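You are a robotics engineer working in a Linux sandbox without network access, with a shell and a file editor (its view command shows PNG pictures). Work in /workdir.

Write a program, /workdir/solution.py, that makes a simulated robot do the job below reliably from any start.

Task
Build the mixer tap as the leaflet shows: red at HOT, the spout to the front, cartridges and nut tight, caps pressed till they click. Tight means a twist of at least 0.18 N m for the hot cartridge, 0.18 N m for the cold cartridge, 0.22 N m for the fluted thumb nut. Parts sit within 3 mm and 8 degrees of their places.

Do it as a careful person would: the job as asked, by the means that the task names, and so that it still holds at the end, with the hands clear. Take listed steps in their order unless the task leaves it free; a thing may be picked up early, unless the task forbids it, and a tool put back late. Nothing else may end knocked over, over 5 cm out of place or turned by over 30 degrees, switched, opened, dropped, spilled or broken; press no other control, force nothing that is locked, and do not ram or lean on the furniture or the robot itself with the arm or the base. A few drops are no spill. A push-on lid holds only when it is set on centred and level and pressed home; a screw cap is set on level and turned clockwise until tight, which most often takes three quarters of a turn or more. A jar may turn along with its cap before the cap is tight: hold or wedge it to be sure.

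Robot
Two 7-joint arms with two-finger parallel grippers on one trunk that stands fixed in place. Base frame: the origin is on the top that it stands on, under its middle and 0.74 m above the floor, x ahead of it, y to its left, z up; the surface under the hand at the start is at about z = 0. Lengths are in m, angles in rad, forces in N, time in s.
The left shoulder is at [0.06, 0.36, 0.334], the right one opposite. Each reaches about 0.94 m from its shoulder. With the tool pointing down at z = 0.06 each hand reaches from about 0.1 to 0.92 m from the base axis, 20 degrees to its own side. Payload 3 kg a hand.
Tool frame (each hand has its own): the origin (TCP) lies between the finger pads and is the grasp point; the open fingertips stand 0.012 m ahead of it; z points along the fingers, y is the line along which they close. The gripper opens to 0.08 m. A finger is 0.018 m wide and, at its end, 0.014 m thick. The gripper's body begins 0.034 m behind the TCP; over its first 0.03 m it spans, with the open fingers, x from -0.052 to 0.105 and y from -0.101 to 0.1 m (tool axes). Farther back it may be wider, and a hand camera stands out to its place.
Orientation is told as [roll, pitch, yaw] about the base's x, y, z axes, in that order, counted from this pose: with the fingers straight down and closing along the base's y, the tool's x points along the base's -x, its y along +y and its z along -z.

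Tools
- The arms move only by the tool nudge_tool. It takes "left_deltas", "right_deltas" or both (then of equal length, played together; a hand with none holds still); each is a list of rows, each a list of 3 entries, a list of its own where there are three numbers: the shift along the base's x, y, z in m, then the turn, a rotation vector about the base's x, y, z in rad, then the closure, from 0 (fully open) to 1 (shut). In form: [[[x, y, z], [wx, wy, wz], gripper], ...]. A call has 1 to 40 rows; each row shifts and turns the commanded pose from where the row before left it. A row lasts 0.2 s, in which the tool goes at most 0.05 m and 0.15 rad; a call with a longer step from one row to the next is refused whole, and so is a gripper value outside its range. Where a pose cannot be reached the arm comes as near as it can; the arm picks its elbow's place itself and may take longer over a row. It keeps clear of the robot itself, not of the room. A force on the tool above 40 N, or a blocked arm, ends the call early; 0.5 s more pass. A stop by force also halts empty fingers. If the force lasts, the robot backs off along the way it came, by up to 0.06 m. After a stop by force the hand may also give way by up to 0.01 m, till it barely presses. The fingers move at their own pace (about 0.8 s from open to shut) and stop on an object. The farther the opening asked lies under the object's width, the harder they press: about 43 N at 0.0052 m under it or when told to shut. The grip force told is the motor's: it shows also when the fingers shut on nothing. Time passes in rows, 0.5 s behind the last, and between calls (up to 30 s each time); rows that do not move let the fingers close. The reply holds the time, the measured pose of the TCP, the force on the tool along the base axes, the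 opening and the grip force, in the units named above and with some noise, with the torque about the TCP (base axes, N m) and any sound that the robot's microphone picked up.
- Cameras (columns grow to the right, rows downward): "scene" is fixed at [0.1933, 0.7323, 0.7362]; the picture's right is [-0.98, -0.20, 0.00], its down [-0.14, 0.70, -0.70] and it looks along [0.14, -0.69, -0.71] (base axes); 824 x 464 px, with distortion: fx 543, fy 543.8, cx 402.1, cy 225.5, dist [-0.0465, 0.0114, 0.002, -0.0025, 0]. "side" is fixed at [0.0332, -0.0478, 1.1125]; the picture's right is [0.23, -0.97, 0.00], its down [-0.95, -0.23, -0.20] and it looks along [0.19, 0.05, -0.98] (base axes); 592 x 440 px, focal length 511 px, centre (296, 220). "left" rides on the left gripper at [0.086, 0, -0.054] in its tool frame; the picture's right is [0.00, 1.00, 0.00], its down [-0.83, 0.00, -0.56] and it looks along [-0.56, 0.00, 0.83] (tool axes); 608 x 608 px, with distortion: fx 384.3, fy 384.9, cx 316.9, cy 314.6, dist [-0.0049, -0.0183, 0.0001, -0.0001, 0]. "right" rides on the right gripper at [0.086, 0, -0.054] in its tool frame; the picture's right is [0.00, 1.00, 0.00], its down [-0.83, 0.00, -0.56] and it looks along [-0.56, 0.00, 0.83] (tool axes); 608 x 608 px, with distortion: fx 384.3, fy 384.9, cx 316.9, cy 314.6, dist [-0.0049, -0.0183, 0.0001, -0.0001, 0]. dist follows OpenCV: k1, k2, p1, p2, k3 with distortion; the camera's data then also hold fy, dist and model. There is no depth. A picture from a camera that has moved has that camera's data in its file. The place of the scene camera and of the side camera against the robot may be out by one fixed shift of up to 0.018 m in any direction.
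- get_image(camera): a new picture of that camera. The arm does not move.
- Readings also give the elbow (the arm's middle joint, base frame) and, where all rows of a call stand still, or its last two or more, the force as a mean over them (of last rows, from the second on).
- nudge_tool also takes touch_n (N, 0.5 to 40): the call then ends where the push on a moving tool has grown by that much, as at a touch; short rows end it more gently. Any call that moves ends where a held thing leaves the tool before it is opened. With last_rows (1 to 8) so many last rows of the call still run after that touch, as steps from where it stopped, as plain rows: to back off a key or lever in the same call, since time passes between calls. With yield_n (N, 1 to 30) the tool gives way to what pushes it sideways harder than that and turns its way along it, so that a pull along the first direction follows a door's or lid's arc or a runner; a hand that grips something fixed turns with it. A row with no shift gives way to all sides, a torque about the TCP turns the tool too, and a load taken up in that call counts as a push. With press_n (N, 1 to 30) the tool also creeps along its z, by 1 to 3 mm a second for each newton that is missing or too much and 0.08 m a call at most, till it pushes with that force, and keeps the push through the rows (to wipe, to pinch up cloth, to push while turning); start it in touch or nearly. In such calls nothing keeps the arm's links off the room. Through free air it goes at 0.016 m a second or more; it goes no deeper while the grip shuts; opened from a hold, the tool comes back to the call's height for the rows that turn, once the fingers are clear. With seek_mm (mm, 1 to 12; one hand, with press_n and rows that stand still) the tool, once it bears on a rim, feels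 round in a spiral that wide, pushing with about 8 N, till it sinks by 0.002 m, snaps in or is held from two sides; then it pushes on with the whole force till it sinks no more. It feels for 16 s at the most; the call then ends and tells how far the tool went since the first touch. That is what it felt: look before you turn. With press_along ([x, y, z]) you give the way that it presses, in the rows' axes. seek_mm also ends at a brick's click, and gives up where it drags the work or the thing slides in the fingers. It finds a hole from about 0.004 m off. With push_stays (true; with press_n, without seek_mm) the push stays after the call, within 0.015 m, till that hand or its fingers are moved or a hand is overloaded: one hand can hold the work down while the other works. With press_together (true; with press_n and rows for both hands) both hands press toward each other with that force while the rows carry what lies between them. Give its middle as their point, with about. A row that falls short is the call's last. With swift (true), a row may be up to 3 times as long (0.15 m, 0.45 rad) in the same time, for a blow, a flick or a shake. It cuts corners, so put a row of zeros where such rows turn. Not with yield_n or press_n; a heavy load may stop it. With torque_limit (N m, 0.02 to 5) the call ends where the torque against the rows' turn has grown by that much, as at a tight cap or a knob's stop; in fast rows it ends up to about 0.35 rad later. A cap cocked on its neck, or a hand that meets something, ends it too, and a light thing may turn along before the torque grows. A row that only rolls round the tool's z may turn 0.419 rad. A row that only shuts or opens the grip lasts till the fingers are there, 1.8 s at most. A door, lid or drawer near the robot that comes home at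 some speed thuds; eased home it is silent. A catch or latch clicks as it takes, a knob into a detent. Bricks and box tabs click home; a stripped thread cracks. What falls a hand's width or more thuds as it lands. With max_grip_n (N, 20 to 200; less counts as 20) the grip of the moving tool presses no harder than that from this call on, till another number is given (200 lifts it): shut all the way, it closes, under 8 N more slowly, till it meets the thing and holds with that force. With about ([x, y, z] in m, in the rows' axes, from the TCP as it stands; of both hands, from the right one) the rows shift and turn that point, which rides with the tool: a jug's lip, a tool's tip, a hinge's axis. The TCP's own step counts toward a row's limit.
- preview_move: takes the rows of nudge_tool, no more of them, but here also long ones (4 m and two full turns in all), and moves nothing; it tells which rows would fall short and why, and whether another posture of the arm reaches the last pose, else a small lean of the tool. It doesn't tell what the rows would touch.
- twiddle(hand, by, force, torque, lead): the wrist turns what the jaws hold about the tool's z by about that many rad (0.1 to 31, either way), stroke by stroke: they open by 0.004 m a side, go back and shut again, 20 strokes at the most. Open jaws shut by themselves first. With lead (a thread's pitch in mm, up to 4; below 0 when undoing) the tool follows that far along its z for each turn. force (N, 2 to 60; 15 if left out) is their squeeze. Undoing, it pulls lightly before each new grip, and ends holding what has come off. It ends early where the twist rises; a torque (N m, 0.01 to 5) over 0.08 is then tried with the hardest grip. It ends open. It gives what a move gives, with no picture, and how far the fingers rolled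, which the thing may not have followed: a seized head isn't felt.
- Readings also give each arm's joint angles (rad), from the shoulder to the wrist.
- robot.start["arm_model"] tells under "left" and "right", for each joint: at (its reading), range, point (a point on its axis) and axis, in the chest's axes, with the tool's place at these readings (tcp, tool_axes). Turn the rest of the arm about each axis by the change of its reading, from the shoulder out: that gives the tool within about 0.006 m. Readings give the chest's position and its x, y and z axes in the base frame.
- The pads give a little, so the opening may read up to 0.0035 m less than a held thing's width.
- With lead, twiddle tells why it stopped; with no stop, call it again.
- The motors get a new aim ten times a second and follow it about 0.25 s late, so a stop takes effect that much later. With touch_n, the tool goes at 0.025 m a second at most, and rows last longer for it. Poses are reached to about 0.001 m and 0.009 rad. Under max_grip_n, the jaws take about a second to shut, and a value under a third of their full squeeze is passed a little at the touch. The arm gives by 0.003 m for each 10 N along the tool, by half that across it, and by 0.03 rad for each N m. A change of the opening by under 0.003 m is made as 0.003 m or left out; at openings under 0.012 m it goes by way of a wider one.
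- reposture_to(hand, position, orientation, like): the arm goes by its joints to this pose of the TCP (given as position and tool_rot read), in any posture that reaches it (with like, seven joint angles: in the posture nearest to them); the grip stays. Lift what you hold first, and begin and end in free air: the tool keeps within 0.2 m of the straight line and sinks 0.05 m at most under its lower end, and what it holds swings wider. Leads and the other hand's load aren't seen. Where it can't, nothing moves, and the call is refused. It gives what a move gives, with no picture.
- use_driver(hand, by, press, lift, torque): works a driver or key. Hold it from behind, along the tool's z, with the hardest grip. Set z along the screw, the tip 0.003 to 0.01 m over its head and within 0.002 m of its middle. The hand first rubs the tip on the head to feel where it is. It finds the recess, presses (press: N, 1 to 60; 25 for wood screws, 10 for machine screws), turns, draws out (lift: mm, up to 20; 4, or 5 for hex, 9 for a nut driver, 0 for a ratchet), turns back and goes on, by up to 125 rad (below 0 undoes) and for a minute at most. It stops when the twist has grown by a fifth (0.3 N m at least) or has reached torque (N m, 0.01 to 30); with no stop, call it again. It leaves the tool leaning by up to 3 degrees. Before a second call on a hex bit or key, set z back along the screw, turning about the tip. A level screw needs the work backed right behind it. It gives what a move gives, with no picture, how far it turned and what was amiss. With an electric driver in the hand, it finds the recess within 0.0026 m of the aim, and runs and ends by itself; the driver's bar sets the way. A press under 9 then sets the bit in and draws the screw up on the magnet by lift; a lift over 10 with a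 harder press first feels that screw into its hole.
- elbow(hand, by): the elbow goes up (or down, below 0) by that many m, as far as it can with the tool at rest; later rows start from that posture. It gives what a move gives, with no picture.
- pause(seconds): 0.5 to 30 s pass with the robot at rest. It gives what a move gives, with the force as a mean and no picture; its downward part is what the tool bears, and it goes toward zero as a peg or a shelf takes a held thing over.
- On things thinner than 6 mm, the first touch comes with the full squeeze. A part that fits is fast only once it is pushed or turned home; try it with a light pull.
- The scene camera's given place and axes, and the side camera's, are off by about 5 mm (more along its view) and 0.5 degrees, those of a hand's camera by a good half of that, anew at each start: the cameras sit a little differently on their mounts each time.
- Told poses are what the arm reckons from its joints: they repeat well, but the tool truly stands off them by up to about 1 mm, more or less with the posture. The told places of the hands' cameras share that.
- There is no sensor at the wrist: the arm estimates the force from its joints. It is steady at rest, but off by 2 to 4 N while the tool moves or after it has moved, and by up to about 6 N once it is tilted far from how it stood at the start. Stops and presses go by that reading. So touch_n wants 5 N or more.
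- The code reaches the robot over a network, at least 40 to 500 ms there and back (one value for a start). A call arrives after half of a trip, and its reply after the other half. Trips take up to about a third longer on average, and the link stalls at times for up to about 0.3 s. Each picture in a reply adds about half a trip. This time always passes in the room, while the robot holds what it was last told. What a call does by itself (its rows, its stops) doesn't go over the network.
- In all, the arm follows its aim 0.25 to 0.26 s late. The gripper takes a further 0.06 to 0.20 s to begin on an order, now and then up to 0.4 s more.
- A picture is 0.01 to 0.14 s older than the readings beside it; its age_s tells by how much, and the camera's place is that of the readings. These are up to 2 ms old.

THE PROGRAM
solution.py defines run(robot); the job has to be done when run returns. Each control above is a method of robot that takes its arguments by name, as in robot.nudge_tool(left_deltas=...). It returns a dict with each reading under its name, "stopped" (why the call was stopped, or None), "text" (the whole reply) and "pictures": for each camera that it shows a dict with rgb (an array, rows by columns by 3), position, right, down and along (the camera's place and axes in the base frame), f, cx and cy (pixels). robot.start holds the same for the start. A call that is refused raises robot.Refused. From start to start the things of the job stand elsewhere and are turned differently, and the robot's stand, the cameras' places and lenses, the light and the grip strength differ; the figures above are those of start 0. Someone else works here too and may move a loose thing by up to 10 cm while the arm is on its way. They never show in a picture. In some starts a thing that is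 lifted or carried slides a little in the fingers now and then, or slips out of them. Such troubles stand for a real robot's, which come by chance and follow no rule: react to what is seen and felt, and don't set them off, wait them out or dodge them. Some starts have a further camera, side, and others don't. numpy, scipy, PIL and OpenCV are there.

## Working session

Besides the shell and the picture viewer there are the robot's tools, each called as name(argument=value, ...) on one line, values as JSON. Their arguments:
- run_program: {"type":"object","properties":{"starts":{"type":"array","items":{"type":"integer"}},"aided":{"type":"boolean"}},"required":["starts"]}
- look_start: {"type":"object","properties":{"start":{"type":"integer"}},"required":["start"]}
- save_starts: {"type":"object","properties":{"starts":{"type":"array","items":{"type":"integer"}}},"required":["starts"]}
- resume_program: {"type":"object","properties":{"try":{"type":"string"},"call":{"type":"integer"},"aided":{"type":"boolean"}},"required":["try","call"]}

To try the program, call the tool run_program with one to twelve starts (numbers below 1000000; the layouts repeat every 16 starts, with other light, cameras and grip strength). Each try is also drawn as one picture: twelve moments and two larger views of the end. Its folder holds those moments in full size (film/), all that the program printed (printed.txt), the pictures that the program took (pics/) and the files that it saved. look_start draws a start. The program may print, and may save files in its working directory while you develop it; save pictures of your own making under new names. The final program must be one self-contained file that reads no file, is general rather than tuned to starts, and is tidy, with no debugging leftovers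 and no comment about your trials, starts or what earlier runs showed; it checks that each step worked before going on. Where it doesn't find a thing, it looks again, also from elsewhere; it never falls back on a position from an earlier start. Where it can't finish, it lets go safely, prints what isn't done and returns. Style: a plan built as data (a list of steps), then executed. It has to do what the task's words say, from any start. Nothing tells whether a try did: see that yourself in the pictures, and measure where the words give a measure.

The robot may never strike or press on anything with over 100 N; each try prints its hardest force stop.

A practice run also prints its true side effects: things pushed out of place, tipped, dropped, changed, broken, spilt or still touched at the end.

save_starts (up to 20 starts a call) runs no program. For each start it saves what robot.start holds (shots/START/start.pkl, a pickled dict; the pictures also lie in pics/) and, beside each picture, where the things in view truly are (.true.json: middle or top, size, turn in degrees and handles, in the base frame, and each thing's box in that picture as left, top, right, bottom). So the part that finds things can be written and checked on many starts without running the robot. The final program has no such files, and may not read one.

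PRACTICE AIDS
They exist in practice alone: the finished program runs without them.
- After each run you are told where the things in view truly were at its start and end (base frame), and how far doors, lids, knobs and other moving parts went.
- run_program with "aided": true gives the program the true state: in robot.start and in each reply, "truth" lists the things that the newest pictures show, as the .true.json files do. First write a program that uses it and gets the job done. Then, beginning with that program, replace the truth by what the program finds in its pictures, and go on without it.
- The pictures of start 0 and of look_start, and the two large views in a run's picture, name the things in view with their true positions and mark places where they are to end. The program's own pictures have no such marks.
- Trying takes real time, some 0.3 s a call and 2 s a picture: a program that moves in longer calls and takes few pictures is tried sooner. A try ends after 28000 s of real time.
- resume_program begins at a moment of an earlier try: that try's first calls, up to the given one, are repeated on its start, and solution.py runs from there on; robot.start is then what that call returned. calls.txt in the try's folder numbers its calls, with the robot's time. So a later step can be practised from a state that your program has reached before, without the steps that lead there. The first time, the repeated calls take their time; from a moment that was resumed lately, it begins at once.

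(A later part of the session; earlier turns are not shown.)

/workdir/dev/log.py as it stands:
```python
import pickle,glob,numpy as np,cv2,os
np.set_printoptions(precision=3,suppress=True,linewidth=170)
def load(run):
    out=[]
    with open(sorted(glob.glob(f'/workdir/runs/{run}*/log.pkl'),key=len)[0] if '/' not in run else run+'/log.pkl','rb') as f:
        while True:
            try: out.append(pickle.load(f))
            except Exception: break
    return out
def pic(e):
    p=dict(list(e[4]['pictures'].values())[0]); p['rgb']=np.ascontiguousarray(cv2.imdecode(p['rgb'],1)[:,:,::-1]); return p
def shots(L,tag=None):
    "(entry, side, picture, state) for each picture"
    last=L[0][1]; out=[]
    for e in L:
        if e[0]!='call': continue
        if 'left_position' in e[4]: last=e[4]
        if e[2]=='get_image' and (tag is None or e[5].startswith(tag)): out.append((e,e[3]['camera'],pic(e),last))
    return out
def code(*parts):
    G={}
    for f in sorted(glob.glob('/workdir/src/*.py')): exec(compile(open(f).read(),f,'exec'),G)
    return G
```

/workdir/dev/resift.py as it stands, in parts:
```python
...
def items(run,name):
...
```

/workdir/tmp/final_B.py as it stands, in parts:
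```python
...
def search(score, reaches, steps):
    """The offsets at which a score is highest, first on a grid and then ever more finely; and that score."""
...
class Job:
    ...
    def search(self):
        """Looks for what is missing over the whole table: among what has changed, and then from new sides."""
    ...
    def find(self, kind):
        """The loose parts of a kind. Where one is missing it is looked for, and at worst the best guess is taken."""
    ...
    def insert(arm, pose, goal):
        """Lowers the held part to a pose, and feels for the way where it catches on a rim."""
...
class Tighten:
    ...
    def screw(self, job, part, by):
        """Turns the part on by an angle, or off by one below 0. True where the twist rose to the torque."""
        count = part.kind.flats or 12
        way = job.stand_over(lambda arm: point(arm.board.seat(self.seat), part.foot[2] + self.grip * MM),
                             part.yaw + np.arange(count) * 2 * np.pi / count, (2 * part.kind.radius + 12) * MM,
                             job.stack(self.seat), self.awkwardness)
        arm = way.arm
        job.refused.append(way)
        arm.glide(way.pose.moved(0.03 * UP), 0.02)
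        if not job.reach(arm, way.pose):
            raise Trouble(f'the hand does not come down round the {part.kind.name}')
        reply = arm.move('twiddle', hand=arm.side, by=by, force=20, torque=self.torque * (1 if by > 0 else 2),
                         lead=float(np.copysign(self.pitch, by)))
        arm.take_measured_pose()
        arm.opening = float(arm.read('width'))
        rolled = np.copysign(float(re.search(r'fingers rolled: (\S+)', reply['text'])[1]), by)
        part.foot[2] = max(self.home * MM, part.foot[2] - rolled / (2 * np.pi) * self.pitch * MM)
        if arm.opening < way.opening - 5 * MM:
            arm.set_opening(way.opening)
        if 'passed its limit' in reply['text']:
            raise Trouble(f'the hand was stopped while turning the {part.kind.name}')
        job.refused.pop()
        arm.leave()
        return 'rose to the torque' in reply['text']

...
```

run_program(starts=[100,101,102,103,104,105,106,107,108,109,110,111])

```text
start 100: the program ran to its end; ended at 1919 s after 599 calls; force stops 0; side effects: none; picture: runs/054_start100/film.png
truly, at the start (base frame, m): wide flange middle [0.468, 0.189, 0.005], turned -57.0 degrees; seal ring middle [0.296, 0.247, 0.027], turned -111.0 degrees; bell shroud middle [0.546, 0.327, 0.022], turned -167.0 degrees; spindle bush middle [0.377, 0.143, 0.006], turned 14.0 degrees; cross handle middle [0.106, 0.161, 0.007], turned 90.0 degrees; slip ring middle [0.258, 0.146, 0.027], turned -111.0 degrees; wide flange middle [0.527, -0.059, 0.005], turned 75.0 degrees; seal ring middle [0.284, -0.31, 0.027], turned -107.0 degrees; bell shroud middle [0.127, -0.237, 0.022], turned 49.0 degrees; spindle bush middle [0.411, -0.342, 0.006], turned 165.0 degrees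; cross handle middle [0.427, -0.235, 0.007], turned 5.0 degrees; slip ring middle [0.252, -0.413, 0.027], turned -107.0 degrees; swivel spout middle [0.205, -0.076, 0.023], turned -102.0 degrees; hot cartridge middle [0.277, 0.197, 0.034], turned -111.0 degrees; index cap middle [0.377, 0.302, 0.006], turned -60.0 degrees; cold cartridge middle [0.268, -0.361, 0.034], turned -107.0 degrees
truly, at the end (base frame, m): wide flange middle [0.369, 0.048, 0.029], turned 0.0 degrees; seal ring middle [0.37, 0.048, 0.049], turned -162.0 degrees; bell shroud middle [0.37, 0.049, 0.056], turned -166.0 degrees; spindle bush middle [0.37, 0.048, 0.084], turned -27.0 degrees; cross handle middle [0.37, 0.048, 0.084], turned 89.0 degrees; slip ring middle [0.37, -0.031, 0.043], turned -123.0 degrees; wide flange middle [0.369, -0.108, 0.029], turned 16.0 degrees; seal ring middle [0.37, -0.108, 0.049], turned -180.0 degrees; bell shroud middle [0.369, -0.108, 0.056], turned -14.0 degrees; spindle bush middle [0.37, -0.108, 0.083], turned -175.0 degrees; cross handle middle [0.37, -0.109, 0.084], turned 0.0 degrees; slip ring middle [0.37, -0.03, 0.079], turned -47.0 degrees; swivel spout middle [0.32, -0.03, 0.068], turned -91.0 degrees; hot cartridge middle [0.37, 0.048, 0.069], turned -116.0 degrees; index cap middle [0.37, 0.048, 0.098], turned -82.0 degrees; cold cartridge middle [0.37, -0.108, 0.069], turned -115.0 degrees
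While trying to set the blue cap on the cold seat: the blue cap is not where it was.
The tap is built.

start 101: the program ran to its end; ended at 1613 s after 611 calls; force stops 0; side effects: none; picture: runs/054_start101/film.png
truly, at the start (base frame, m): wide flange middle [0.171, 0.204, 0.005], turned 156.0 degrees; seal ring middle [0.177, 0.513, 0.027], turned -80.0 degrees; bell shroud middle [0.61, 0.438, 0.022], turned -27.0 degrees; spindle bush middle [0.184, 0.317, 0.006], turned 105.0 degrees; cross handle middle [0.186, 0.625, 0.007], turned 39.0 degrees; slip ring middle [0.197, 0.407, 0.027], turned -80.0 degrees; wide flange middle [0.517, 0.111, 0.005], turned 136.0 degrees; seal ring middle [0.241, -0.081, 0.027], turned -93.0 degrees; bell shroud middle [0.368, -0.206, 0.022], turned 93.0 degrees; spindle bush middle [0.351, -0.11, 0.006], turned -149.0 degrees; cross handle middle [0.11, -0.024, 0.007], turned -108.0 degrees; slip ring middle [0.235, -0.189, 0.027], turned -93.0 degrees; swivel spout middle [0.261, 0.273, 0.023], turned -161.0 degrees; hot cartridge middle [0.187, 0.46, 0.034], turned -80.0 degrees; index cap middle [0.464, 0.431, 0.006], turned 58.0 degrees; cold cartridge middle [0.238, -0.135, 0.034], turned -93.0 degrees
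truly, at the end (base frame, m): wide flange middle [0.37, 0.092, 0.029], turned -164.0 degrees; seal ring middle [0.37, 0.248, 0.049], turned -99.0 degrees; bell shroud middle [0.369, 0.248, 0.056], turned -48.0 degrees; spindle bush middle [0.37, 0.092, 0.083], turned 65.0 degrees; cross handle middle [0.37, 0.091, 0.084], turned -90.0 degrees; slip ring middle [0.37, 0.169, 0.043], turned -98.0 degrees; wide flange middle [0.369, 0.248, 0.029], turned 156.0 degrees; seal ring middle [0.37, 0.092, 0.049], turned -103.0 degrees; bell shroud middle [0.369, 0.092, 0.056], turned 93.0 degrees; spindle bush middle [0.37, 0.248, 0.083], turned -133.0 degrees; cross handle middle [0.37, 0.249, 0.084], turned -90.0 degrees; slip ring middle [0.371, 0.169, 0.079], turned -46.0 degrees; swivel spout middle [0.32, 0.169, 0.068], turned -90.0 degrees; hot cartridge middle [0.37, 0.248, 0.069], turned -159.0 degrees; index cap middle [0.37, 0.248, 0.098], turned 21.0 degrees; cold cartridge middle [0.37, 0.092, 0.069], turned -57.0 degrees
While trying to centre the seal on the hot seat: the seal does not sit as it should.
The tap is built.

start 102: the program ran to its end; ended at 1345 s after 541 calls; force stops 0; side effects: none; picture: runs/054_start102/film.png
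truly, at the start (base frame, m): wide flange middle [0.089, -0.06, 0.005], turned 22.0 degrees; seal ring middle [0.262, 0.041, 0.027], turned -58.0 degrees; bell shroud middle [0.35, 0.212, 0.022], turned 37.0 degrees; spindle bush middle [0.396, 0.033, 0.006], turned 159.0 degrees; cross handle middle [0.154, 0.128, 0.007], turned -114.0 degrees; slip ring middle [0.319, -0.051, 0.027], turned -58.0 degrees; wide flange middle [0.509, -0.31, 0.005], turned 3.0 degrees; seal ring middle [0.145, -0.471, 0.027], turned -60.0 degrees; bell shroud middle [0.538, -0.496, 0.022], turned -91.0 degrees; spindle bush middle [0.295, -0.251, 0.006], turned 46.0 degrees; cross handle middle [0.494, -0.103, 0.007], turned -5.0 degrees; slip ring middle [0.199, -0.565, 0.027], turned -60.0 degrees; swivel spout middle [0.212, -0.244, 0.023], turned -23.0 degrees; hot cartridge middle [0.29, -0.005, 0.034], turned -58.0 degrees; index cap middle [0.275, 0.11, 0.006], turned 27.0 degrees; cold cartridge middle [0.172, -0.518, 0.034], turned -60.0 degrees
truly, at the end (base frame, m): wide flange middle [0.37, -0.308, 0.029], turned 21.0 degrees; bell shroud middle [0.369, -0.152, 0.056], turned 16.0 degrees; cross handle middle [0.37, -0.309, 0.084], turned 0.0 degrees; slip ring middle [0.37, -0.231, 0.043], turned -62.0 degrees; wide flange middle [0.369, -0.152, 0.029], turned 3.0 degrees; seal ring middle [0.37, -0.308, 0.049], turned 0.0 degrees; bell shroud middle [0.369, -0.308, 0.056], turned -91.0 degrees; cross handle middle [0.37, -0.153, 0.084], turned 0.0 degrees; slip ring middle [0.371, -0.231, 0.079], turned 14.0 degrees; swivel spout middle [0.32, -0.23, 0.068], turned -90.0 degrees; index cap middle [0.37, -0.152, 0.098], turned 27.0 degrees; cold cartridge middle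 [0.37, -0.308, 0.069], turned -176.0 degrees; index cap middle [0.37, -0.308, 0.098], turned 115.0 degrees; fluted thumb nut middle [0.37, -0.23, 0.092], turned 38.0 degrees
The tap is built.

start 103: the program ran to its end; ended at 1313 s after 535 calls; force stops 1, the hardest at 66 N; side effects: none; picture: runs/054_start103/film.png
truly, at the start (base frame, m): wide flange middle [0.604, 0.269, 0.005], turned -113.0 degrees; seal ring middle [0.332, 0.317, 0.027], turned -101.0 degrees; bell shroud middle [0.474, 0.06, 0.022], turned 34.0 degrees; spindle bush middle [0.281, 0.388, 0.006], turned 38.0 degrees; cross handle middle [0.472, 0.183, 0.007], turned 170.0 degrees; slip ring middle [0.31, 0.211, 0.027], turned -101.0 degrees; wide flange middle [0.152, -0.026, 0.005], turned 122.0 degrees; seal ring middle [0.334, -0.294, 0.027], turned -83.0 degrees; bell shroud middle [0.459, -0.181, 0.022], turned 135.0 degrees; spindle bush middle [0.213, -0.186, 0.006], turned 87.0 degrees; cross handle middle [0.44, -0.296, 0.007], turned -113.0 degrees; slip ring middle [0.347, -0.401, 0.027], turned -83.0 degrees; swivel spout middle [0.281, -0.001, 0.023], turned -4.0 degrees; hot cartridge middle [0.321, 0.264, 0.034], turned -101.0 degrees; index cap middle [0.41, 0.291, 0.006], turned -101.0 degrees; cold cartridge middle [0.341, -0.348, 0.034], turned -83.0 degrees
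truly, at the end (base frame, m): wide flange middle [0.371, -0.108, 0.029], turned -156.0 degrees; seal ring middle [0.37, 0.048, 0.049], turned -179.0 degrees; bell shroud middle [0.369, 0.048, 0.056], turned 14.0 degrees; spindle bush middle [0.37, -0.108, 0.083], turned -22.0 degrees; cross handle middle [0.37, 0.048, 0.084], turned 179.0 degrees; slip ring middle [0.37, -0.03, 0.043], turned -141.0 degrees; wide flange middle [0.369, 0.048, 0.029], turned 62.0 degrees; seal ring middle [0.37, -0.108, 0.049], turned -80.0 degrees; bell shroud middle [0.369, -0.108, 0.056], turned 114.0 degrees; spindle bush middle [0.37, 0.048, 0.084], turned 88.0 degrees; cross handle middle [0.369, -0.109, 0.084], turned -91.0 degrees; slip ring middle [0.371, -0.03, 0.079], turned -24.0 degrees; swivel spout middle [0.32, -0.031, 0.068], turned -90.0 degrees; hot cartridge middle [0.37, 0.048, 0.069], turned -116.0 degrees; index cap middle [0.37, 0.048, 0.098], turned -61.0 degrees; cold cartridge middle [0.37, -0.108, 0.069], turned -72.0 degrees
The tap is built.

start 104: the program ran to its end; ended at 1289 s after 551 calls; force stops 0; side effects: none; picture: runs/054_start104/film.png
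truly, at the start (base frame, m): wide flange middle [0.49, 0.123, 0.005], turned -44.0 degrees; seal ring middle [0.191, 0.401, 0.027], turned -67.0 degrees; bell shroud middle [0.621, 0.4, 0.022], turned -36.0 degrees; spindle bush middle [0.375, 0.293, 0.006], turned -75.0 degrees; cross handle middle [0.217, 0.554, 0.007], turned -147.0 degrees; slip ring middle [0.234, 0.302, 0.027], turned -67.0 degrees; wide flange middle [0.482, 0.297, 0.005], turned 15.0 degrees; seal ring middle [0.167, -0.007, 0.027], turned -100.0 degrees; bell shroud middle [0.227, -0.288, 0.022], turned -129.0 degrees; spindle bush middle [0.382, -0.079, 0.006], turned 17.0 degrees; cross handle middle [0.495, -0.152, 0.007], turned -100.0 degrees; slip ring middle [0.148, -0.114, 0.027], turned -100.0 degrees; swivel spout middle [0.244, 0.172, 0.023], turned -7.0 degrees; hot cartridge middle [0.212, 0.352, 0.034], turned -67.0 degrees; index cap middle [0.477, 0.397, 0.006], turned 52.0 degrees; cold cartridge middle [0.158, -0.06, 0.034], turned -100.0 degrees
truly, at the end (base frame, m): wide flange middle [0.369, 0.198, 0.029], turned -49.0 degrees; seal ring middle [0.37, 0.198, 0.049], turned -101.0 degrees; bell shroud middle [0.369, 0.198, 0.056], turned -73.0 degrees; spindle bush middle [0.37, 0.198, 0.083], turned -73.0 degrees; cross handle middle [0.37, 0.043, 0.084], turned 90.0 degrees; slip ring middle [0.37, 0.12, 0.043], turned -40.0 degrees; wide flange middle [0.369, 0.042, 0.029], turned 15.0 degrees; seal ring middle [0.37, 0.042, 0.049], turned -100.0 degrees; bell shroud middle [0.369, 0.042, 0.056], turned -150.0 degrees; spindle bush middle [0.37, 0.042, 0.083], turned 35.0 degrees; cross handle middle [0.369, 0.197, 0.084], turned -90.0 degrees; slip ring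 middle [0.37, 0.119, 0.079], turned -126.0 degrees; swivel spout middle [0.32, 0.12, 0.068], turned -91.0 degrees; hot cartridge middle [0.37, 0.198, 0.069], turned -57.0 degrees; index cap middle [0.37, 0.198, 0.098], turned 37.0 degrees; cold cartridge middle [0.37, 0.042, 0.069], turned -97.0 degrees
While trying to set the bush on the hot seat: the bush is not where it was.
The tap is built.

start 105: the program ran to its end; ended at 1385 s after 575 calls; force stops 1, the hardest at 40 N; side effects: none; picture: runs/054_start105/film.png
truly, at the start (base frame, m): wide flange middle [0.38, 0.299, 0.005], turned 111.0 degrees; seal ring middle [0.252, 0.405, 0.027], turned -70.0 degrees; bell shroud middle [0.493, 0.202, 0.022], turned 119.0 degrees; spindle bush middle [0.478, 0.461, 0.006], turned -91.0 degrees; cross handle middle [0.053, 0.215, 0.007], turned -93.0 degrees; slip ring middle [0.289, 0.304, 0.027], turned -70.0 degrees; wide flange middle [0.158, 0.122, 0.005], turned -34.0 degrees; seal ring middle [0.277, -0.206, 0.027], turned -123.0 degrees; bell shroud middle [0.515, -0.243, 0.022], turned 115.0 degrees; spindle bush middle [0.469, -0.18, 0.006], turned 151.0 degrees; cross handle middle [0.489, -0.032, 0.007], turned -111.0 degrees; slip ring middle [0.218, -0.297, 0.027], turned -123.0 degrees; swivel spout middle [0.258, 0.152, 0.023], turned -7.0 degrees; hot cartridge middle [0.271, 0.355, 0.034], turned -70.0 degrees; index cap middle [0.445, 0.304, 0.006], turned -52.0 degrees; cold cartridge middle [0.248, -0.251, 0.034], turned -123.0 degrees
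truly, at the end (base frame, m): wide flange middle [0.369, 0.148, 0.029], turned 111.0 degrees; seal ring middle [0.37, 0.148, 0.049], turned -141.0 degrees; bell shroud middle [0.369, 0.148, 0.056], turned 99.0 degrees; spindle bush middle [0.37, 0.147, 0.083], turned -150.0 degrees; cross handle middle [0.37, -0.009, 0.084], turned -89.0 degrees; slip ring middle [0.37, 0.07, 0.043], turned -122.0 degrees; wide flange middle [0.369, -0.008, 0.029], turned -14.0 degrees; seal ring middle [0.37, -0.008, 0.049], turned -100.0 degrees; bell shroud middle [0.37, -0.008, 0.056], turned 136.0 degrees; spindle bush middle [0.369, -0.008, 0.083], turned 171.0 degrees; cross handle middle [0.37, 0.147, 0.084], turned -90.0 degrees; slip ring middle [0.371, 0.07, 0.079], turned -145.0 degrees; swivel spout middle [0.32, 0.069, 0.068], turned -90.0 degrees; hot cartridge middle [0.37, 0.148, 0.069], turned -57.0 degrees; index cap middle [0.37, 0.148, 0.098], turned -152.0 degrees; cold cartridge middle [0.37, -0.008, 0.069], turned -156.0 degrees
The tap is built.

start 106: the program ran to its end; ended at 1528 s after 561 calls; force stops 1, the hardest at 43 N; side effects: none; picture: runs/054_start106/film.png
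truly, at the start (base frame, m): wide flange middle [0.229, 0.339, 0.005], turned 174.0 degrees; seal ring middle [0.317, 0.31, 0.027], turned -74.0 degrees; bell shroud middle [0.23, 0.2, 0.022], turned 17.0 degrees; spindle bush middle [0.219, -0.057, 0.006], turned 94.0 degrees; cross handle middle [0.152, 0.062, 0.007], turned -163.0 degrees; slip ring middle [0.347, 0.206, 0.027], turned -74.0 degrees; wide flange middle [0.226, -0.486, 0.005], turned -173.0 degrees; seal ring middle [0.244, -0.258, 0.027], turned -97.0 degrees; bell shroud middle [0.168, -0.169, 0.022], turned -162.0 degrees; spindle bush middle [0.455, -0.385, 0.006], turned 38.0 degrees; cross handle middle [0.45, -0.198, 0.007], turned 111.0 degrees; slip ring middle [0.232, -0.365, 0.027], turned -97.0 degrees; swivel spout middle [0.24, 0.067, 0.023], turned -1.0 degrees; hot cartridge middle [0.332, 0.258, 0.034], turned -74.0 degrees; index cap middle [0.409, 0.228, 0.006], turned -35.0 degrees; cold cartridge middle [0.238, -0.311, 0.034], turned -97.0 degrees
truly, at the end (base frame, m): wide flange middle [0.37, 0.049, 0.029], turned -122.0 degrees; seal ring middle [0.37, 0.048, 0.049], turned -100.0 degrees; bell shroud middle [0.369, 0.048, 0.056], turned -2.0 degrees; cross handle middle [0.37, 0.047, 0.084], turned -179.0 degrees; slip ring middle [0.37, -0.03, 0.043], turned -143.0 degrees; wide flange middle [0.37, -0.108, 0.029], turned -153.0 degrees; seal ring middle [0.37, -0.108, 0.049], turned -140.0 degrees; bell shroud middle [0.369, -0.107, 0.056], turned 136.0 degrees; cross handle middle [0.37, -0.109, 0.084], turned 90.0 degrees; slip ring middle [0.371, -0.03, 0.079], turned -88.0 degrees; swivel spout middle [0.32, -0.03, 0.068], turned -91.0 degrees; hot cartridge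 middle [0.37, 0.048, 0.069], turned -58.0 degrees; index cap middle [0.37, 0.048, 0.099], turned -99.0 degrees; cold cartridge middle [0.37, -0.108, 0.069], turned -116.0 degrees; index cap middle [0.37, -0.108, 0.098], turned -111.0 degrees; fluted thumb nut middle [0.37, -0.03, 0.092], turned 18.0 degrees
While trying to set the handle on the hot seat: the handle is not where it was.
The tap is built.

start 107: the program ran to its end; ended at 1169 s after 510 calls; force stops 2, the hardest at 47 N; side effects: none; picture: runs/054_start107/film.png
truly, at the start (base frame, m): wide flange middle [0.451, 0.049, 0.005], turned -172.0 degrees; seal ring middle [0.345, 0.17, 0.027], turned -97.0 degrees; bell shroud middle [0.532, 0.045, 0.022], turned -122.0 degrees; spindle bush middle [0.267, 0.075, 0.006], turned -112.0 degrees; cross handle middle [0.141, 0.162, 0.007], turned -108.0 degrees; slip ring middle [0.332, 0.063, 0.027], turned -97.0 degrees; wide flange middle [0.488, -0.039, 0.005], turned -177.0 degrees; seal ring middle [0.181, -0.249, 0.027], turned -82.0 degrees; bell shroud middle [0.204, -0.167, 0.022], turned 125.0 degrees; spindle bush middle [0.189, -0.436, 0.006], turned 29.0 degrees; cross handle middle [0.5, -0.341, 0.007], turned -113.0 degrees; slip ring middle [0.195, -0.356, 0.027], turned -82.0 degrees; swivel spout middle [0.226, -0.054, 0.023], turned 46.0 degrees; hot cartridge middle [0.338, 0.116, 0.034], turned -97.0 degrees; index cap middle [0.5, 0.159, 0.006], turned -93.0 degrees; cold cartridge middle [0.188, -0.303, 0.034], turned -82.0 degrees
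truly, at the end (base frame, m): wide flange middle [0.369, -0.208, 0.029], turned 128.0 degrees; seal ring middle [0.37, -0.052, 0.049], turned -120.0 degrees; bell shroud middle [0.37, -0.052, 0.056], turned -161.0 degrees; spindle bush middle [0.37, -0.052, 0.083], turned -131.0 degrees; cross handle middle [0.37, -0.052, 0.084], turned -90.0 degrees; slip ring middle [0.37, -0.13, 0.043], turned -144.0 degrees; wide flange middle [0.369, -0.052, 0.029], turned -177.0 degrees; seal ring middle [0.37, -0.208, 0.049], turned -102.0 degrees; bell shroud middle [0.37, -0.209, 0.056], turned 146.0 degrees; spindle bush middle [0.37, -0.208, 0.083], turned 87.0 degrees; cross handle middle [0.37, -0.209, 0.084], turned -92.0 degrees; slip ring middle [0.371, -0.13, 0.079], turned -65.0 degrees; swivel spout middle [0.32, -0.133, 0.068], turned -87.0 degrees; hot cartridge middle [0.37, -0.052, 0.069], turned -117.0 degrees; index cap middle [0.37, -0.052, 0.098], turned -132.0 degrees; cold cartridge middle [0.37, -0.208, 0.069], turned -118.0 degrees
The tap is built.

start 108: the program ran to its end; ended at 1363 s after 554 calls; force stops 0; side effects: none; picture: runs/054_start108/film.png
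truly, at the start (base frame, m): wide flange middle [0.182, 0.711, 0.005], turned 38.0 degrees; seal ring middle [0.196, 0.594, 0.027], turned -104.0 degrees; bell shroud middle [0.479, 0.618, 0.022], turned 31.0 degrees; spindle bush middle [0.479, 0.426, 0.006], turned -64.0 degrees; cross handle middle [0.377, 0.495, 0.007], turned -106.0 degrees; slip ring middle [0.17, 0.489, 0.027], turned -104.0 degrees; wide flange middle [0.4, 0.025, 0.005], turned -94.0 degrees; seal ring middle [0.174, 0.12, 0.027], turned -75.0 degrees; bell shroud middle [0.303, 0.012, 0.022], turned 165.0 degrees; spindle bush middle [0.417, 0.105, 0.006], turned -148.0 degrees; cross handle middle [0.224, -0.087, 0.007], turned 179.0 degrees; slip ring middle [0.202, 0.016, 0.027], turned -75.0 degrees; swivel spout middle [0.239, 0.348, 0.023], turned 179.0 degrees; hot cartridge middle [0.183, 0.541, 0.034], turned -104.0 degrees; index cap middle [0.308, 0.553, 0.006], turned -78.0 degrees; cold cartridge middle [0.188, 0.068, 0.034], turned -75.0 degrees
truly, at the end (base frame, m): wide flange middle [0.369, 0.192, 0.029], turned -23.0 degrees; seal ring middle [0.37, 0.192, 0.049], turned 180.0 degrees; bell shroud middle [0.369, 0.347, 0.056], turned 171.0 degrees; spindle bush middle [0.37, 0.348, 0.084], turned 96.0 degrees; cross handle middle [0.37, 0.348, 0.084], turned -180.0 degrees; slip ring middle [0.369, 0.27, 0.043], turned -162.0 degrees; wide flange middle [0.369, 0.348, 0.029], turned -93.0 degrees; seal ring middle [0.37, 0.348, 0.049], turned 100.0 degrees; bell shroud middle [0.369, 0.192, 0.056], turned -133.0 degrees; spindle bush middle [0.37, 0.192, 0.083], turned 150.0 degrees; cross handle middle [0.37, 0.193, 0.084], turned 180.0 degrees; slip ring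 middle [0.37, 0.27, 0.079], turned -127.0 degrees; swivel spout middle [0.32, 0.269, 0.068], turned -90.0 degrees; hot cartridge middle [0.37, 0.348, 0.069], turned -176.0 degrees; index cap middle [0.37, 0.348, 0.098], turned -114.0 degrees; cold cartridge middle [0.37, 0.192, 0.069], turned -58.0 degrees
While trying to set the slip ring on the middle seat: the left hand cannot bring the slip ring to its place.
The tap is built.

start 109: the program ran to its end; ended at 1392 s after 528 calls; force stops 2, the hardest at 40 N; side effects: none; picture: runs/054_start109/film.png
truly, at the start (base frame, m): wide flange middle [0.52, -0.066, 0.005], turned -106.0 degrees; seal ring middle [0.091, 0.139, 0.027], turned -61.0 degrees; bell shroud middle [0.114, -0.074, 0.022], turned 33.0 degrees; spindle bush middle [0.417, 0.056, 0.006], turned -101.0 degrees; cross handle middle [0.358, 0.128, 0.007], turned -23.0 degrees; slip ring middle [0.143, 0.044, 0.027], turned -61.0 degrees; wide flange middle [0.378, -0.597, 0.005], turned -1.0 degrees; seal ring middle [0.247, -0.35, 0.027], turned -121.0 degrees; bell shroud middle [0.112, -0.159, 0.022], turned 53.0 degrees; spindle bush middle [0.461, -0.127, 0.006], turned 143.0 degrees; cross handle middle [0.526, -0.167, 0.007], turned 168.0 degrees; slip ring middle [0.192, -0.443, 0.027], turned -121.0 degrees; swivel spout middle [0.235, -0.042, 0.023], turned 5.0 degrees; hot cartridge middle [0.117, 0.092, 0.034], turned -61.0 degrees; index cap middle [0.365, 0.059, 0.006], turned -93.0 degrees; cold cartridge middle [0.22, -0.396, 0.034], turned -121.0 degrees
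truly, at the end (base frame, m): wide flange middle [0.369, -0.052, 0.029], turned -104.0 degrees; seal ring middle [0.37, -0.208, 0.049], turned -105.0 degrees; bell shroud middle [0.369, -0.052, 0.056], turned 16.0 degrees; spindle bush middle [0.37, -0.208, 0.083], turned -121.0 degrees; cross handle middle [0.37, -0.209, 0.084], turned -90.0 degrees; slip ring middle [0.37, -0.131, 0.043], turned -83.0 degrees; wide flange middle [0.369, -0.208, 0.029], turned 59.0 degrees; seal ring middle [0.37, -0.052, 0.049], turned -100.0 degrees; bell shroud middle [0.369, -0.209, 0.056], turned -26.0 degrees; spindle bush middle [0.37, -0.052, 0.083], turned 145.0 degrees; cross handle middle [0.371, -0.053, 0.084], turned -179.0 degrees; slip ring middle [0.37, -0.131, 0.079], turned -86.0 degrees; swivel spout middle [0.32, -0.132, 0.068], turned -89.0 degrees; hot cartridge middle [0.37, -0.052, 0.069], turned -17.0 degrees; index cap middle [0.37, -0.052, 0.098], turned -136.0 degrees; cold cartridge middle [0.37, -0.208, 0.069], turned -117.0 degrees
While trying to set the handle on the hot seat: the jaws did not close on the handle as they should.
The tap is built.

start 110: the program ran to its end; ended at 1458 s after 541 calls; force stops 1, the hardest at 40 N; side effects: none; picture: runs/054_start110/film.png
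truly, at the start (base frame, m): wide flange middle [0.111, 0.19, 0.005], turned -9.0 degrees; seal ring middle [0.254, 0.228, 0.027], turned -87.0 degrees; bell shroud middle [0.128, -0.138, 0.022], turned 107.0 degrees; spindle bush middle [0.353, 0.273, 0.006], turned -100.0 degrees; cross handle middle [0.504, -0.074, 0.007], turned 67.0 degrees; slip ring middle [0.26, 0.12, 0.027], turned -87.0 degrees; wide flange middle [0.443, -0.544, 0.005], turned -131.0 degrees; seal ring middle [0.255, -0.295, 0.027], turned -75.0 degrees; bell shroud middle [0.484, -0.218, 0.022], turned -11.0 degrees; spindle bush middle [0.142, -0.204, 0.006], turned -54.0 degrees; cross handle middle [0.383, -0.376, 0.007], turned -72.0 degrees; slip ring middle [0.282, -0.399, 0.027], turned -75.0 degrees; swivel spout middle [0.244, -0.104, 0.023], turned -5.0 degrees; hot cartridge middle [0.257, 0.174, 0.034], turned -87.0 degrees; index cap middle [0.485, 0.133, 0.006], turned 83.0 degrees; cold cartridge middle [0.269, -0.347, 0.034], turned -75.0 degrees
truly, at the end (base frame, m): wide flange middle [0.369, -0.052, 0.029], turned 71.0 degrees; seal ring middle [0.37, -0.208, 0.049], turned -140.0 degrees; bell shroud middle [0.37, -0.208, 0.056], turned 44.0 degrees; cross handle middle [0.371, -0.052, 0.084], turned 90.0 degrees; slip ring middle [0.37, -0.13, 0.043], turned -61.0 degrees; wide flange middle [0.37, -0.208, 0.029], turned -71.0 degrees; seal ring middle [0.37, -0.052, 0.049], turned -100.0 degrees; bell shroud middle [0.37, -0.053, 0.056], turned -31.0 degrees; cross handle middle [0.37, -0.208, 0.084], turned -91.0 degrees; slip ring middle [0.371, -0.13, 0.079], turned -25.0 degrees; swivel spout middle [0.32, -0.133, 0.068], turned -87.0 degrees; hot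 cartridge middle [0.37, -0.052, 0.069], turned -117.0 degrees; index cap middle [0.37, -0.052, 0.098], turned 103.0 degrees; cold cartridge middle [0.37, -0.208, 0.069], turned -57.0 degrees; index cap middle [0.37, -0.208, 0.099], turned -23.0 degrees; fluted thumb nut middle [0.37, -0.13, 0.092], turned -28.0 degrees
While trying to set the bell on the cold seat: the bell slipped out of the left hand.
The tap is built.

start 111: the program ran to its end; ended at 1382 s after 526 calls; force stops 0; side effects: none; picture: runs/054_start111/film.png
truly, at the start (base frame, m): wide flange middle [0.494, 0.064, 0.005], turned -15.0 degrees; seal ring middle [0.262, 0.457, 0.027], turned -84.0 degrees; bell shroud middle [0.104, 0.235, 0.022], turned -35.0 degrees; spindle bush middle [0.366, 0.354, 0.006], turned 43.0 degrees; cross handle middle [0.496, 0.167, 0.007], turned -168.0 degrees; slip ring middle [0.274, 0.35, 0.027], turned -84.0 degrees; wide flange middle [0.302, -0.409, 0.005], turned -165.0 degrees; seal ring middle [0.351, -0.12, 0.027], turned -92.0 degrees; bell shroud middle [0.269, -0.258, 0.022], turned 87.0 degrees; spindle bush middle [0.171, -0.179, 0.006], turned -92.0 degrees; cross handle middle [0.502, -0.058, 0.007], turned -6.0 degrees; slip ring middle [0.348, -0.228, 0.027], turned -92.0 degrees; swivel spout middle [0.228, 0.142, 0.023], turned 128.0 degrees; hot cartridge middle [0.268, 0.403, 0.034], turned -84.0 degrees; index cap middle [0.41, 0.389, 0.006], turned -72.0 degrees; cold cartridge middle [0.349, -0.174, 0.034], turned -92.0 degrees
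truly, at the end (base frame, m): wide flange middle [0.369, 0.148, 0.029], turned -15.0 degrees; spindle bush middle [0.37, 0.148, 0.083], turned 3.0 degrees; cross handle middle [0.37, 0.148, 0.084], turned 180.0 degrees; slip ring middle [0.37, 0.069, 0.043], turned -83.0 degrees; wide flange middle [0.369, -0.008, 0.029], turned -165.0 degrees; seal ring middle [0.37, 0.148, 0.049], turned -19.0 degrees; bell shroud middle [0.369, -0.008, 0.056], turned 105.0 degrees; spindle bush middle [0.37, -0.008, 0.083], turned -151.0 degrees; cross handle middle [0.369, -0.009, 0.084], turned 0.0 degrees; slip ring middle [0.37, 0.069, 0.079], turned -66.0 degrees; swivel spout middle [0.32, 0.07, 0.068], turned -91.0 degrees; hot cartridge middle [0.37, 0.148, 0.069], turned -58.0 degrees; index cap middle [0.37, 0.148, 0.099], turned -71.0 degrees; cold cartridge middle [0.37, -0.008, 0.069], turned -98.0 degrees; index cap middle [0.37, -0.008, 0.098], turned 139.0 degrees; fluted thumb nut middle [0.37, 0.07, 0.092], turned 10.0 degrees
The tap is built.
```

```bash
cd /workdir && export OMP_NUM_THREADS=1; head -3 runs/054_start103/calls.txt | cut -c1-300; for s in 103 105 106 107 109 110; do echo "== $s"; grep -n -i -B2 -A1 'limit\|passed' runs/054_start$s/calls.txt | cut -c1-260; done; python - <<'E'
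import sys; sys.path.insert(0,'dev')
from log import *
for r in sorted(glob.glob('runs/053*')+glob.glob('runs/047*')):
    print(r,[(round(float(e[2]),1),e[3]) for e in load(r)[1:] if e[0]=='note' and e[1]=='swivel'])
E
```

```text
1 2.3 s reposture_to
2 4.5 s reposture_to
3 4.7 s get_image
== 103
== 105
== 106
== 107
== 109
== 110
runs/047_start44 [(-0.6, 4), (0.3, 0)]
runs/047_start45 []
runs/047_start46 [(1.1, 4)]
runs/047_start47 []
runs/047_start48 [(-1.2, 4), (0.2, 0)]
runs/047_start49 [(-0.1, 4), (0.8, 0)]
runs/047_start50 [(-1.1, 4), (1.7, 0)]
runs/047_start51 []
runs/047_start52 [(-0.2, 4), (1.0, 0)]
runs/047_start53 []
runs/053_start54 [(-1.3, 4), (0.9, 0)]
runs/053_start55 [(-1.6, 4), (0.6, 0)]
runs/053_start56 [(-2.0, 4), (-0.2, 0)]
runs/053_start57 [(-0.9, 4), (1.1, 0)]
runs/053_start58 [(-0.3, 4), (0.8, 0)]
runs/053_start59 [(1.2, 4), (3.1, 0)]
runs/053_start60 [(1.5, 4), (1.8, 0)]
runs/053_start61 []
runs/053_start62 [(3.3, 4), (-0.8, 4), (1.7, 0)]
runs/053_start63 [(-1.0, 4), (-0.8, 0)]
```

View /workdir/runs/054_start103/film.png

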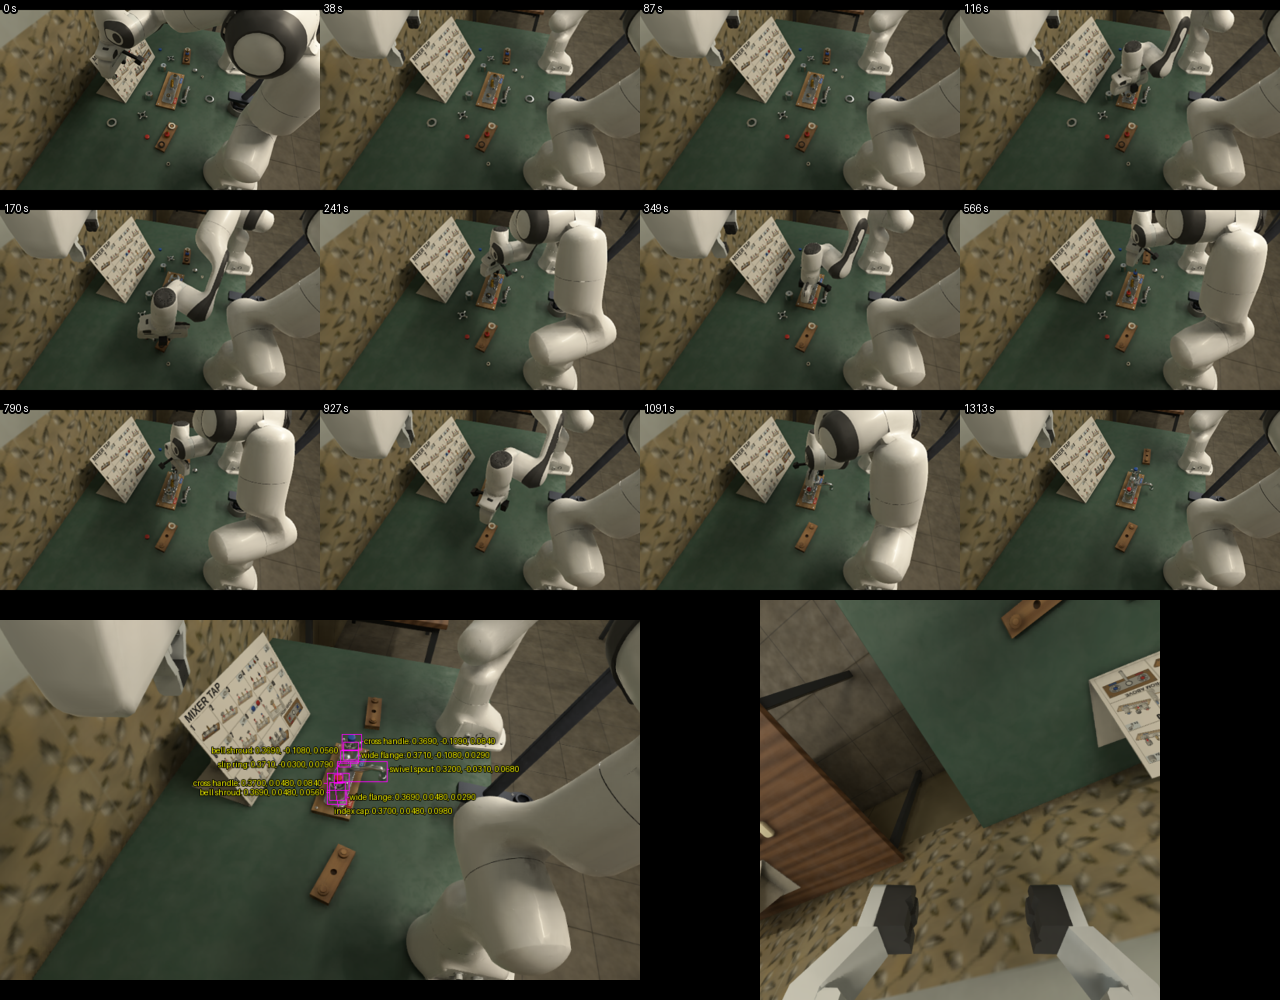

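```bash
cd /workdir && export OMP_NUM_THREADS=1; ls runs/054_start103; cat > tmp/q32.py <<'E'
import sys,re; sys.path.insert(0,'dev')
from log import *
for r in sorted(os.path.dirname(f) for p in sys.argv[1:] for f in glob.glob(f'runs/{p}*/log.pkl')):
    for e in load(r)[1:]:
        if e[0]=='call' and 'passed its limit' in e[4]['text']:
            t=e[4]['text']; print(r[5:],e[1],e[2],e[5],{k:v for k,v in e[3].items() if not k.endswith('deltas')},re.search(r'(in row \d+)?[^\n]*?limit (at \d+ N)',t[t.find('stopped'):]).group(2), re.findall(r'row \d+',t)[:1],[l for l in t.split('\n') if l.startswith('heard')])
E
python tmp/q32.py 03 04 05 | cut -c1-220
```

```text
calls.txt
film
film.png
pics
printed.txt
solution.py
030_start10 312 nudge_tool press handle {'touch_n': 27} at 40 N ['row 3'] []
030_start11 320 nudge_tool press handle {'touch_n': 27} at 40 N ['row 4'] []
030_start11 321 nudge_tool press handle {} at 40 N ['row 1'] []
030_start12 326 nudge_tool press handle {} at 40 N ['row 1'] []
030_start14 123 nudge_tool insert hot cartridge {'touch_n': 6} at 40 N ['row 7'] []
030_start9 280 nudge_tool press handle {'touch_n': 27} at 40 N ['row 4'] []
030_start9 308 nudge_tool press handle {'touch_n': 27} at 40 N ['row 2'] []
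031_start3 96 nudge_tool carry flange {} at 40 N ['row 20'] []
032_start0 274 nudge_tool pre seal {'max_grip_n': 20} at 59 N ['row 1'] []
037_start1 172 nudge_tool carry hot cartridge {} at 51 N ['row 3'] []
037_start1 174 nudge_tool carry hot cartridge {} at 63 N ['row 4'] []
037_start1 198 nudge_tool carry hot cartridge {} at 60 N ['row 3'] []
037_start1 200 nudge_tool carry hot cartridge {} at 44 N ['row 4'] []
037_start1 222 nudge_tool carry hot cartridge {} at 51 N ['row 5'] []
037_start1 245 nudge_tool carry hot cartridge {} at 49 N ['row 5'] []
037_start1 247 nudge_tool carry hot cartridge {} at 55 N ['row 4'] []
037_start1 249 nudge_tool carry hot cartridge {} at 55 N ['row 4'] []
037_start13 538 nudge_tool carry cold cartridge {} at 60 N ['row 3'] []
037_start13 540 nudge_tool carry cold cartridge {} at 48 N ['row 4'] []
037_start13 564 nudge_tool carry cold cartridge {} at 47 N ['row 4'] []
037_start13 566 nudge_tool carry cold cartridge {} at 53 N ['row 3'] []
037_start13 568 nudge_tool carry cold cartridge {} at 49 N ['row 3'] []
037_start13 570 nudge_tool carry cold cartridge {} at 49 N ['row 3'] []
037_start13 572 nudge_tool carry cold cartridge {} at 59 N ['row 3'] []
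037_start13 574 nudge_tool carry cold cartridge {} at 48 N ['row 3'] []
037_start3 265 nudge_tool carry seal {} at 46 N ['row 4'] []
037_start3 267 nudge_tool carry seal {} at 40 N ['row 2'] []
037_start6 289 nudge_tool carry cold cartridge {} at 49 N ['row 4'] []
037_start6 291 nudge_tool carry cold cartridge {} at 48 N ['row 3'] []
037_start6 293 nudge_tool carry cold cartridge {} at 48 N ['row 3'] []
037_start6 295 nudge_tool carry cold cartridge {} at 50 N ['row 3'] []
037_start6 297 nudge_tool carry cold cartridge {} at 47 N ['row 3'] []
037_start6 299 nudge_tool carry cold cartridge {} at 47 N ['row 3'] []
037_start6 301 nudge_tool carry cold cartridge {} at 49 N ['row 3'] []
038_start9 206 nudge_tool insert cold cartridge {'touch_n': 6} at 40 N ['row 7'] []
039_start1 372 nudge_tool press handle {'touch_n': 6} at 42 N ['row 12'] []
039_start1 373 nudge_tool press handle {} at 43 N ['row 1'] []
039_start1 374 nudge_tool press handle {'touch_n': 14} at 40 N ['row 3'] []
039_start14 166 nudge_tool insert hot cartridge {'touch_n': 6} at 40 N ['row 7'] []
039_start8 431 nudge_tool press handle {'touch_n': 27} at 43 N ['row 25'] []
040_start18 387 nudge_tool press handle {} at 40 N ['row 1'] []
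040_start19 376 nudge_tool press handle {} at 40 N ['row 1'] []
041_start14 164 nudge_tool insert hot cartridge {'touch_n': 6} at 40 N ['row 7'] []
041_start22 111 nudge_tool insert seal {'touch_n': 6} at 40 N ['row 6'] []
041_start3 127 nudge_tool insert seal {'touch_n': 6} at 40 N ['row 6'] []
041_start3 355 nudge_tool press handle {} at 40 N ['row 1'] []
041_start3 380 nudge_tool press handle {'touch_n': 6} at 40 N ['row 13'] []
041_start3 382 nudge_tool press handle {'touch_n': 14} at 40 N ['row 5'] []
041_start9 506 nudge_tool insert blue cap {'max_grip_n': 200} at 40 N ['row 1'] []
043_start42 627 nudge_tool tile {} at 40 N ['row 2'] []
043_start42 870 nudge_tool tile {'touch_n': 6} at 40 N ['row 5'] []
043_start42 1109 nudge_tool tile {'touch_n': 6} at 40 N ['row 5'] []
047_start46 332 nudge_tool carry bell {} at 50 N ['row 1'] []
047_start46 438 nudge_tool press handle {} at 40 N ['row 1'] []
047_start47 493 nudge_tool press handle {'touch_n': 6} at 40 N ['row 13'] []
047_start52 476 nudge_tool press handle {} at 40 N ['row 1'] []
047_start52 477 nudge_tool press handle {} at 40 N ['row 1'] []
047_start52 528 nudge_tool press handle {'touch_n': 6} at 40 N ['row 12'] []
053_start57 344 nudge_tool press handle {'touch_n': 27} at 40 N ['row 5'] []
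```

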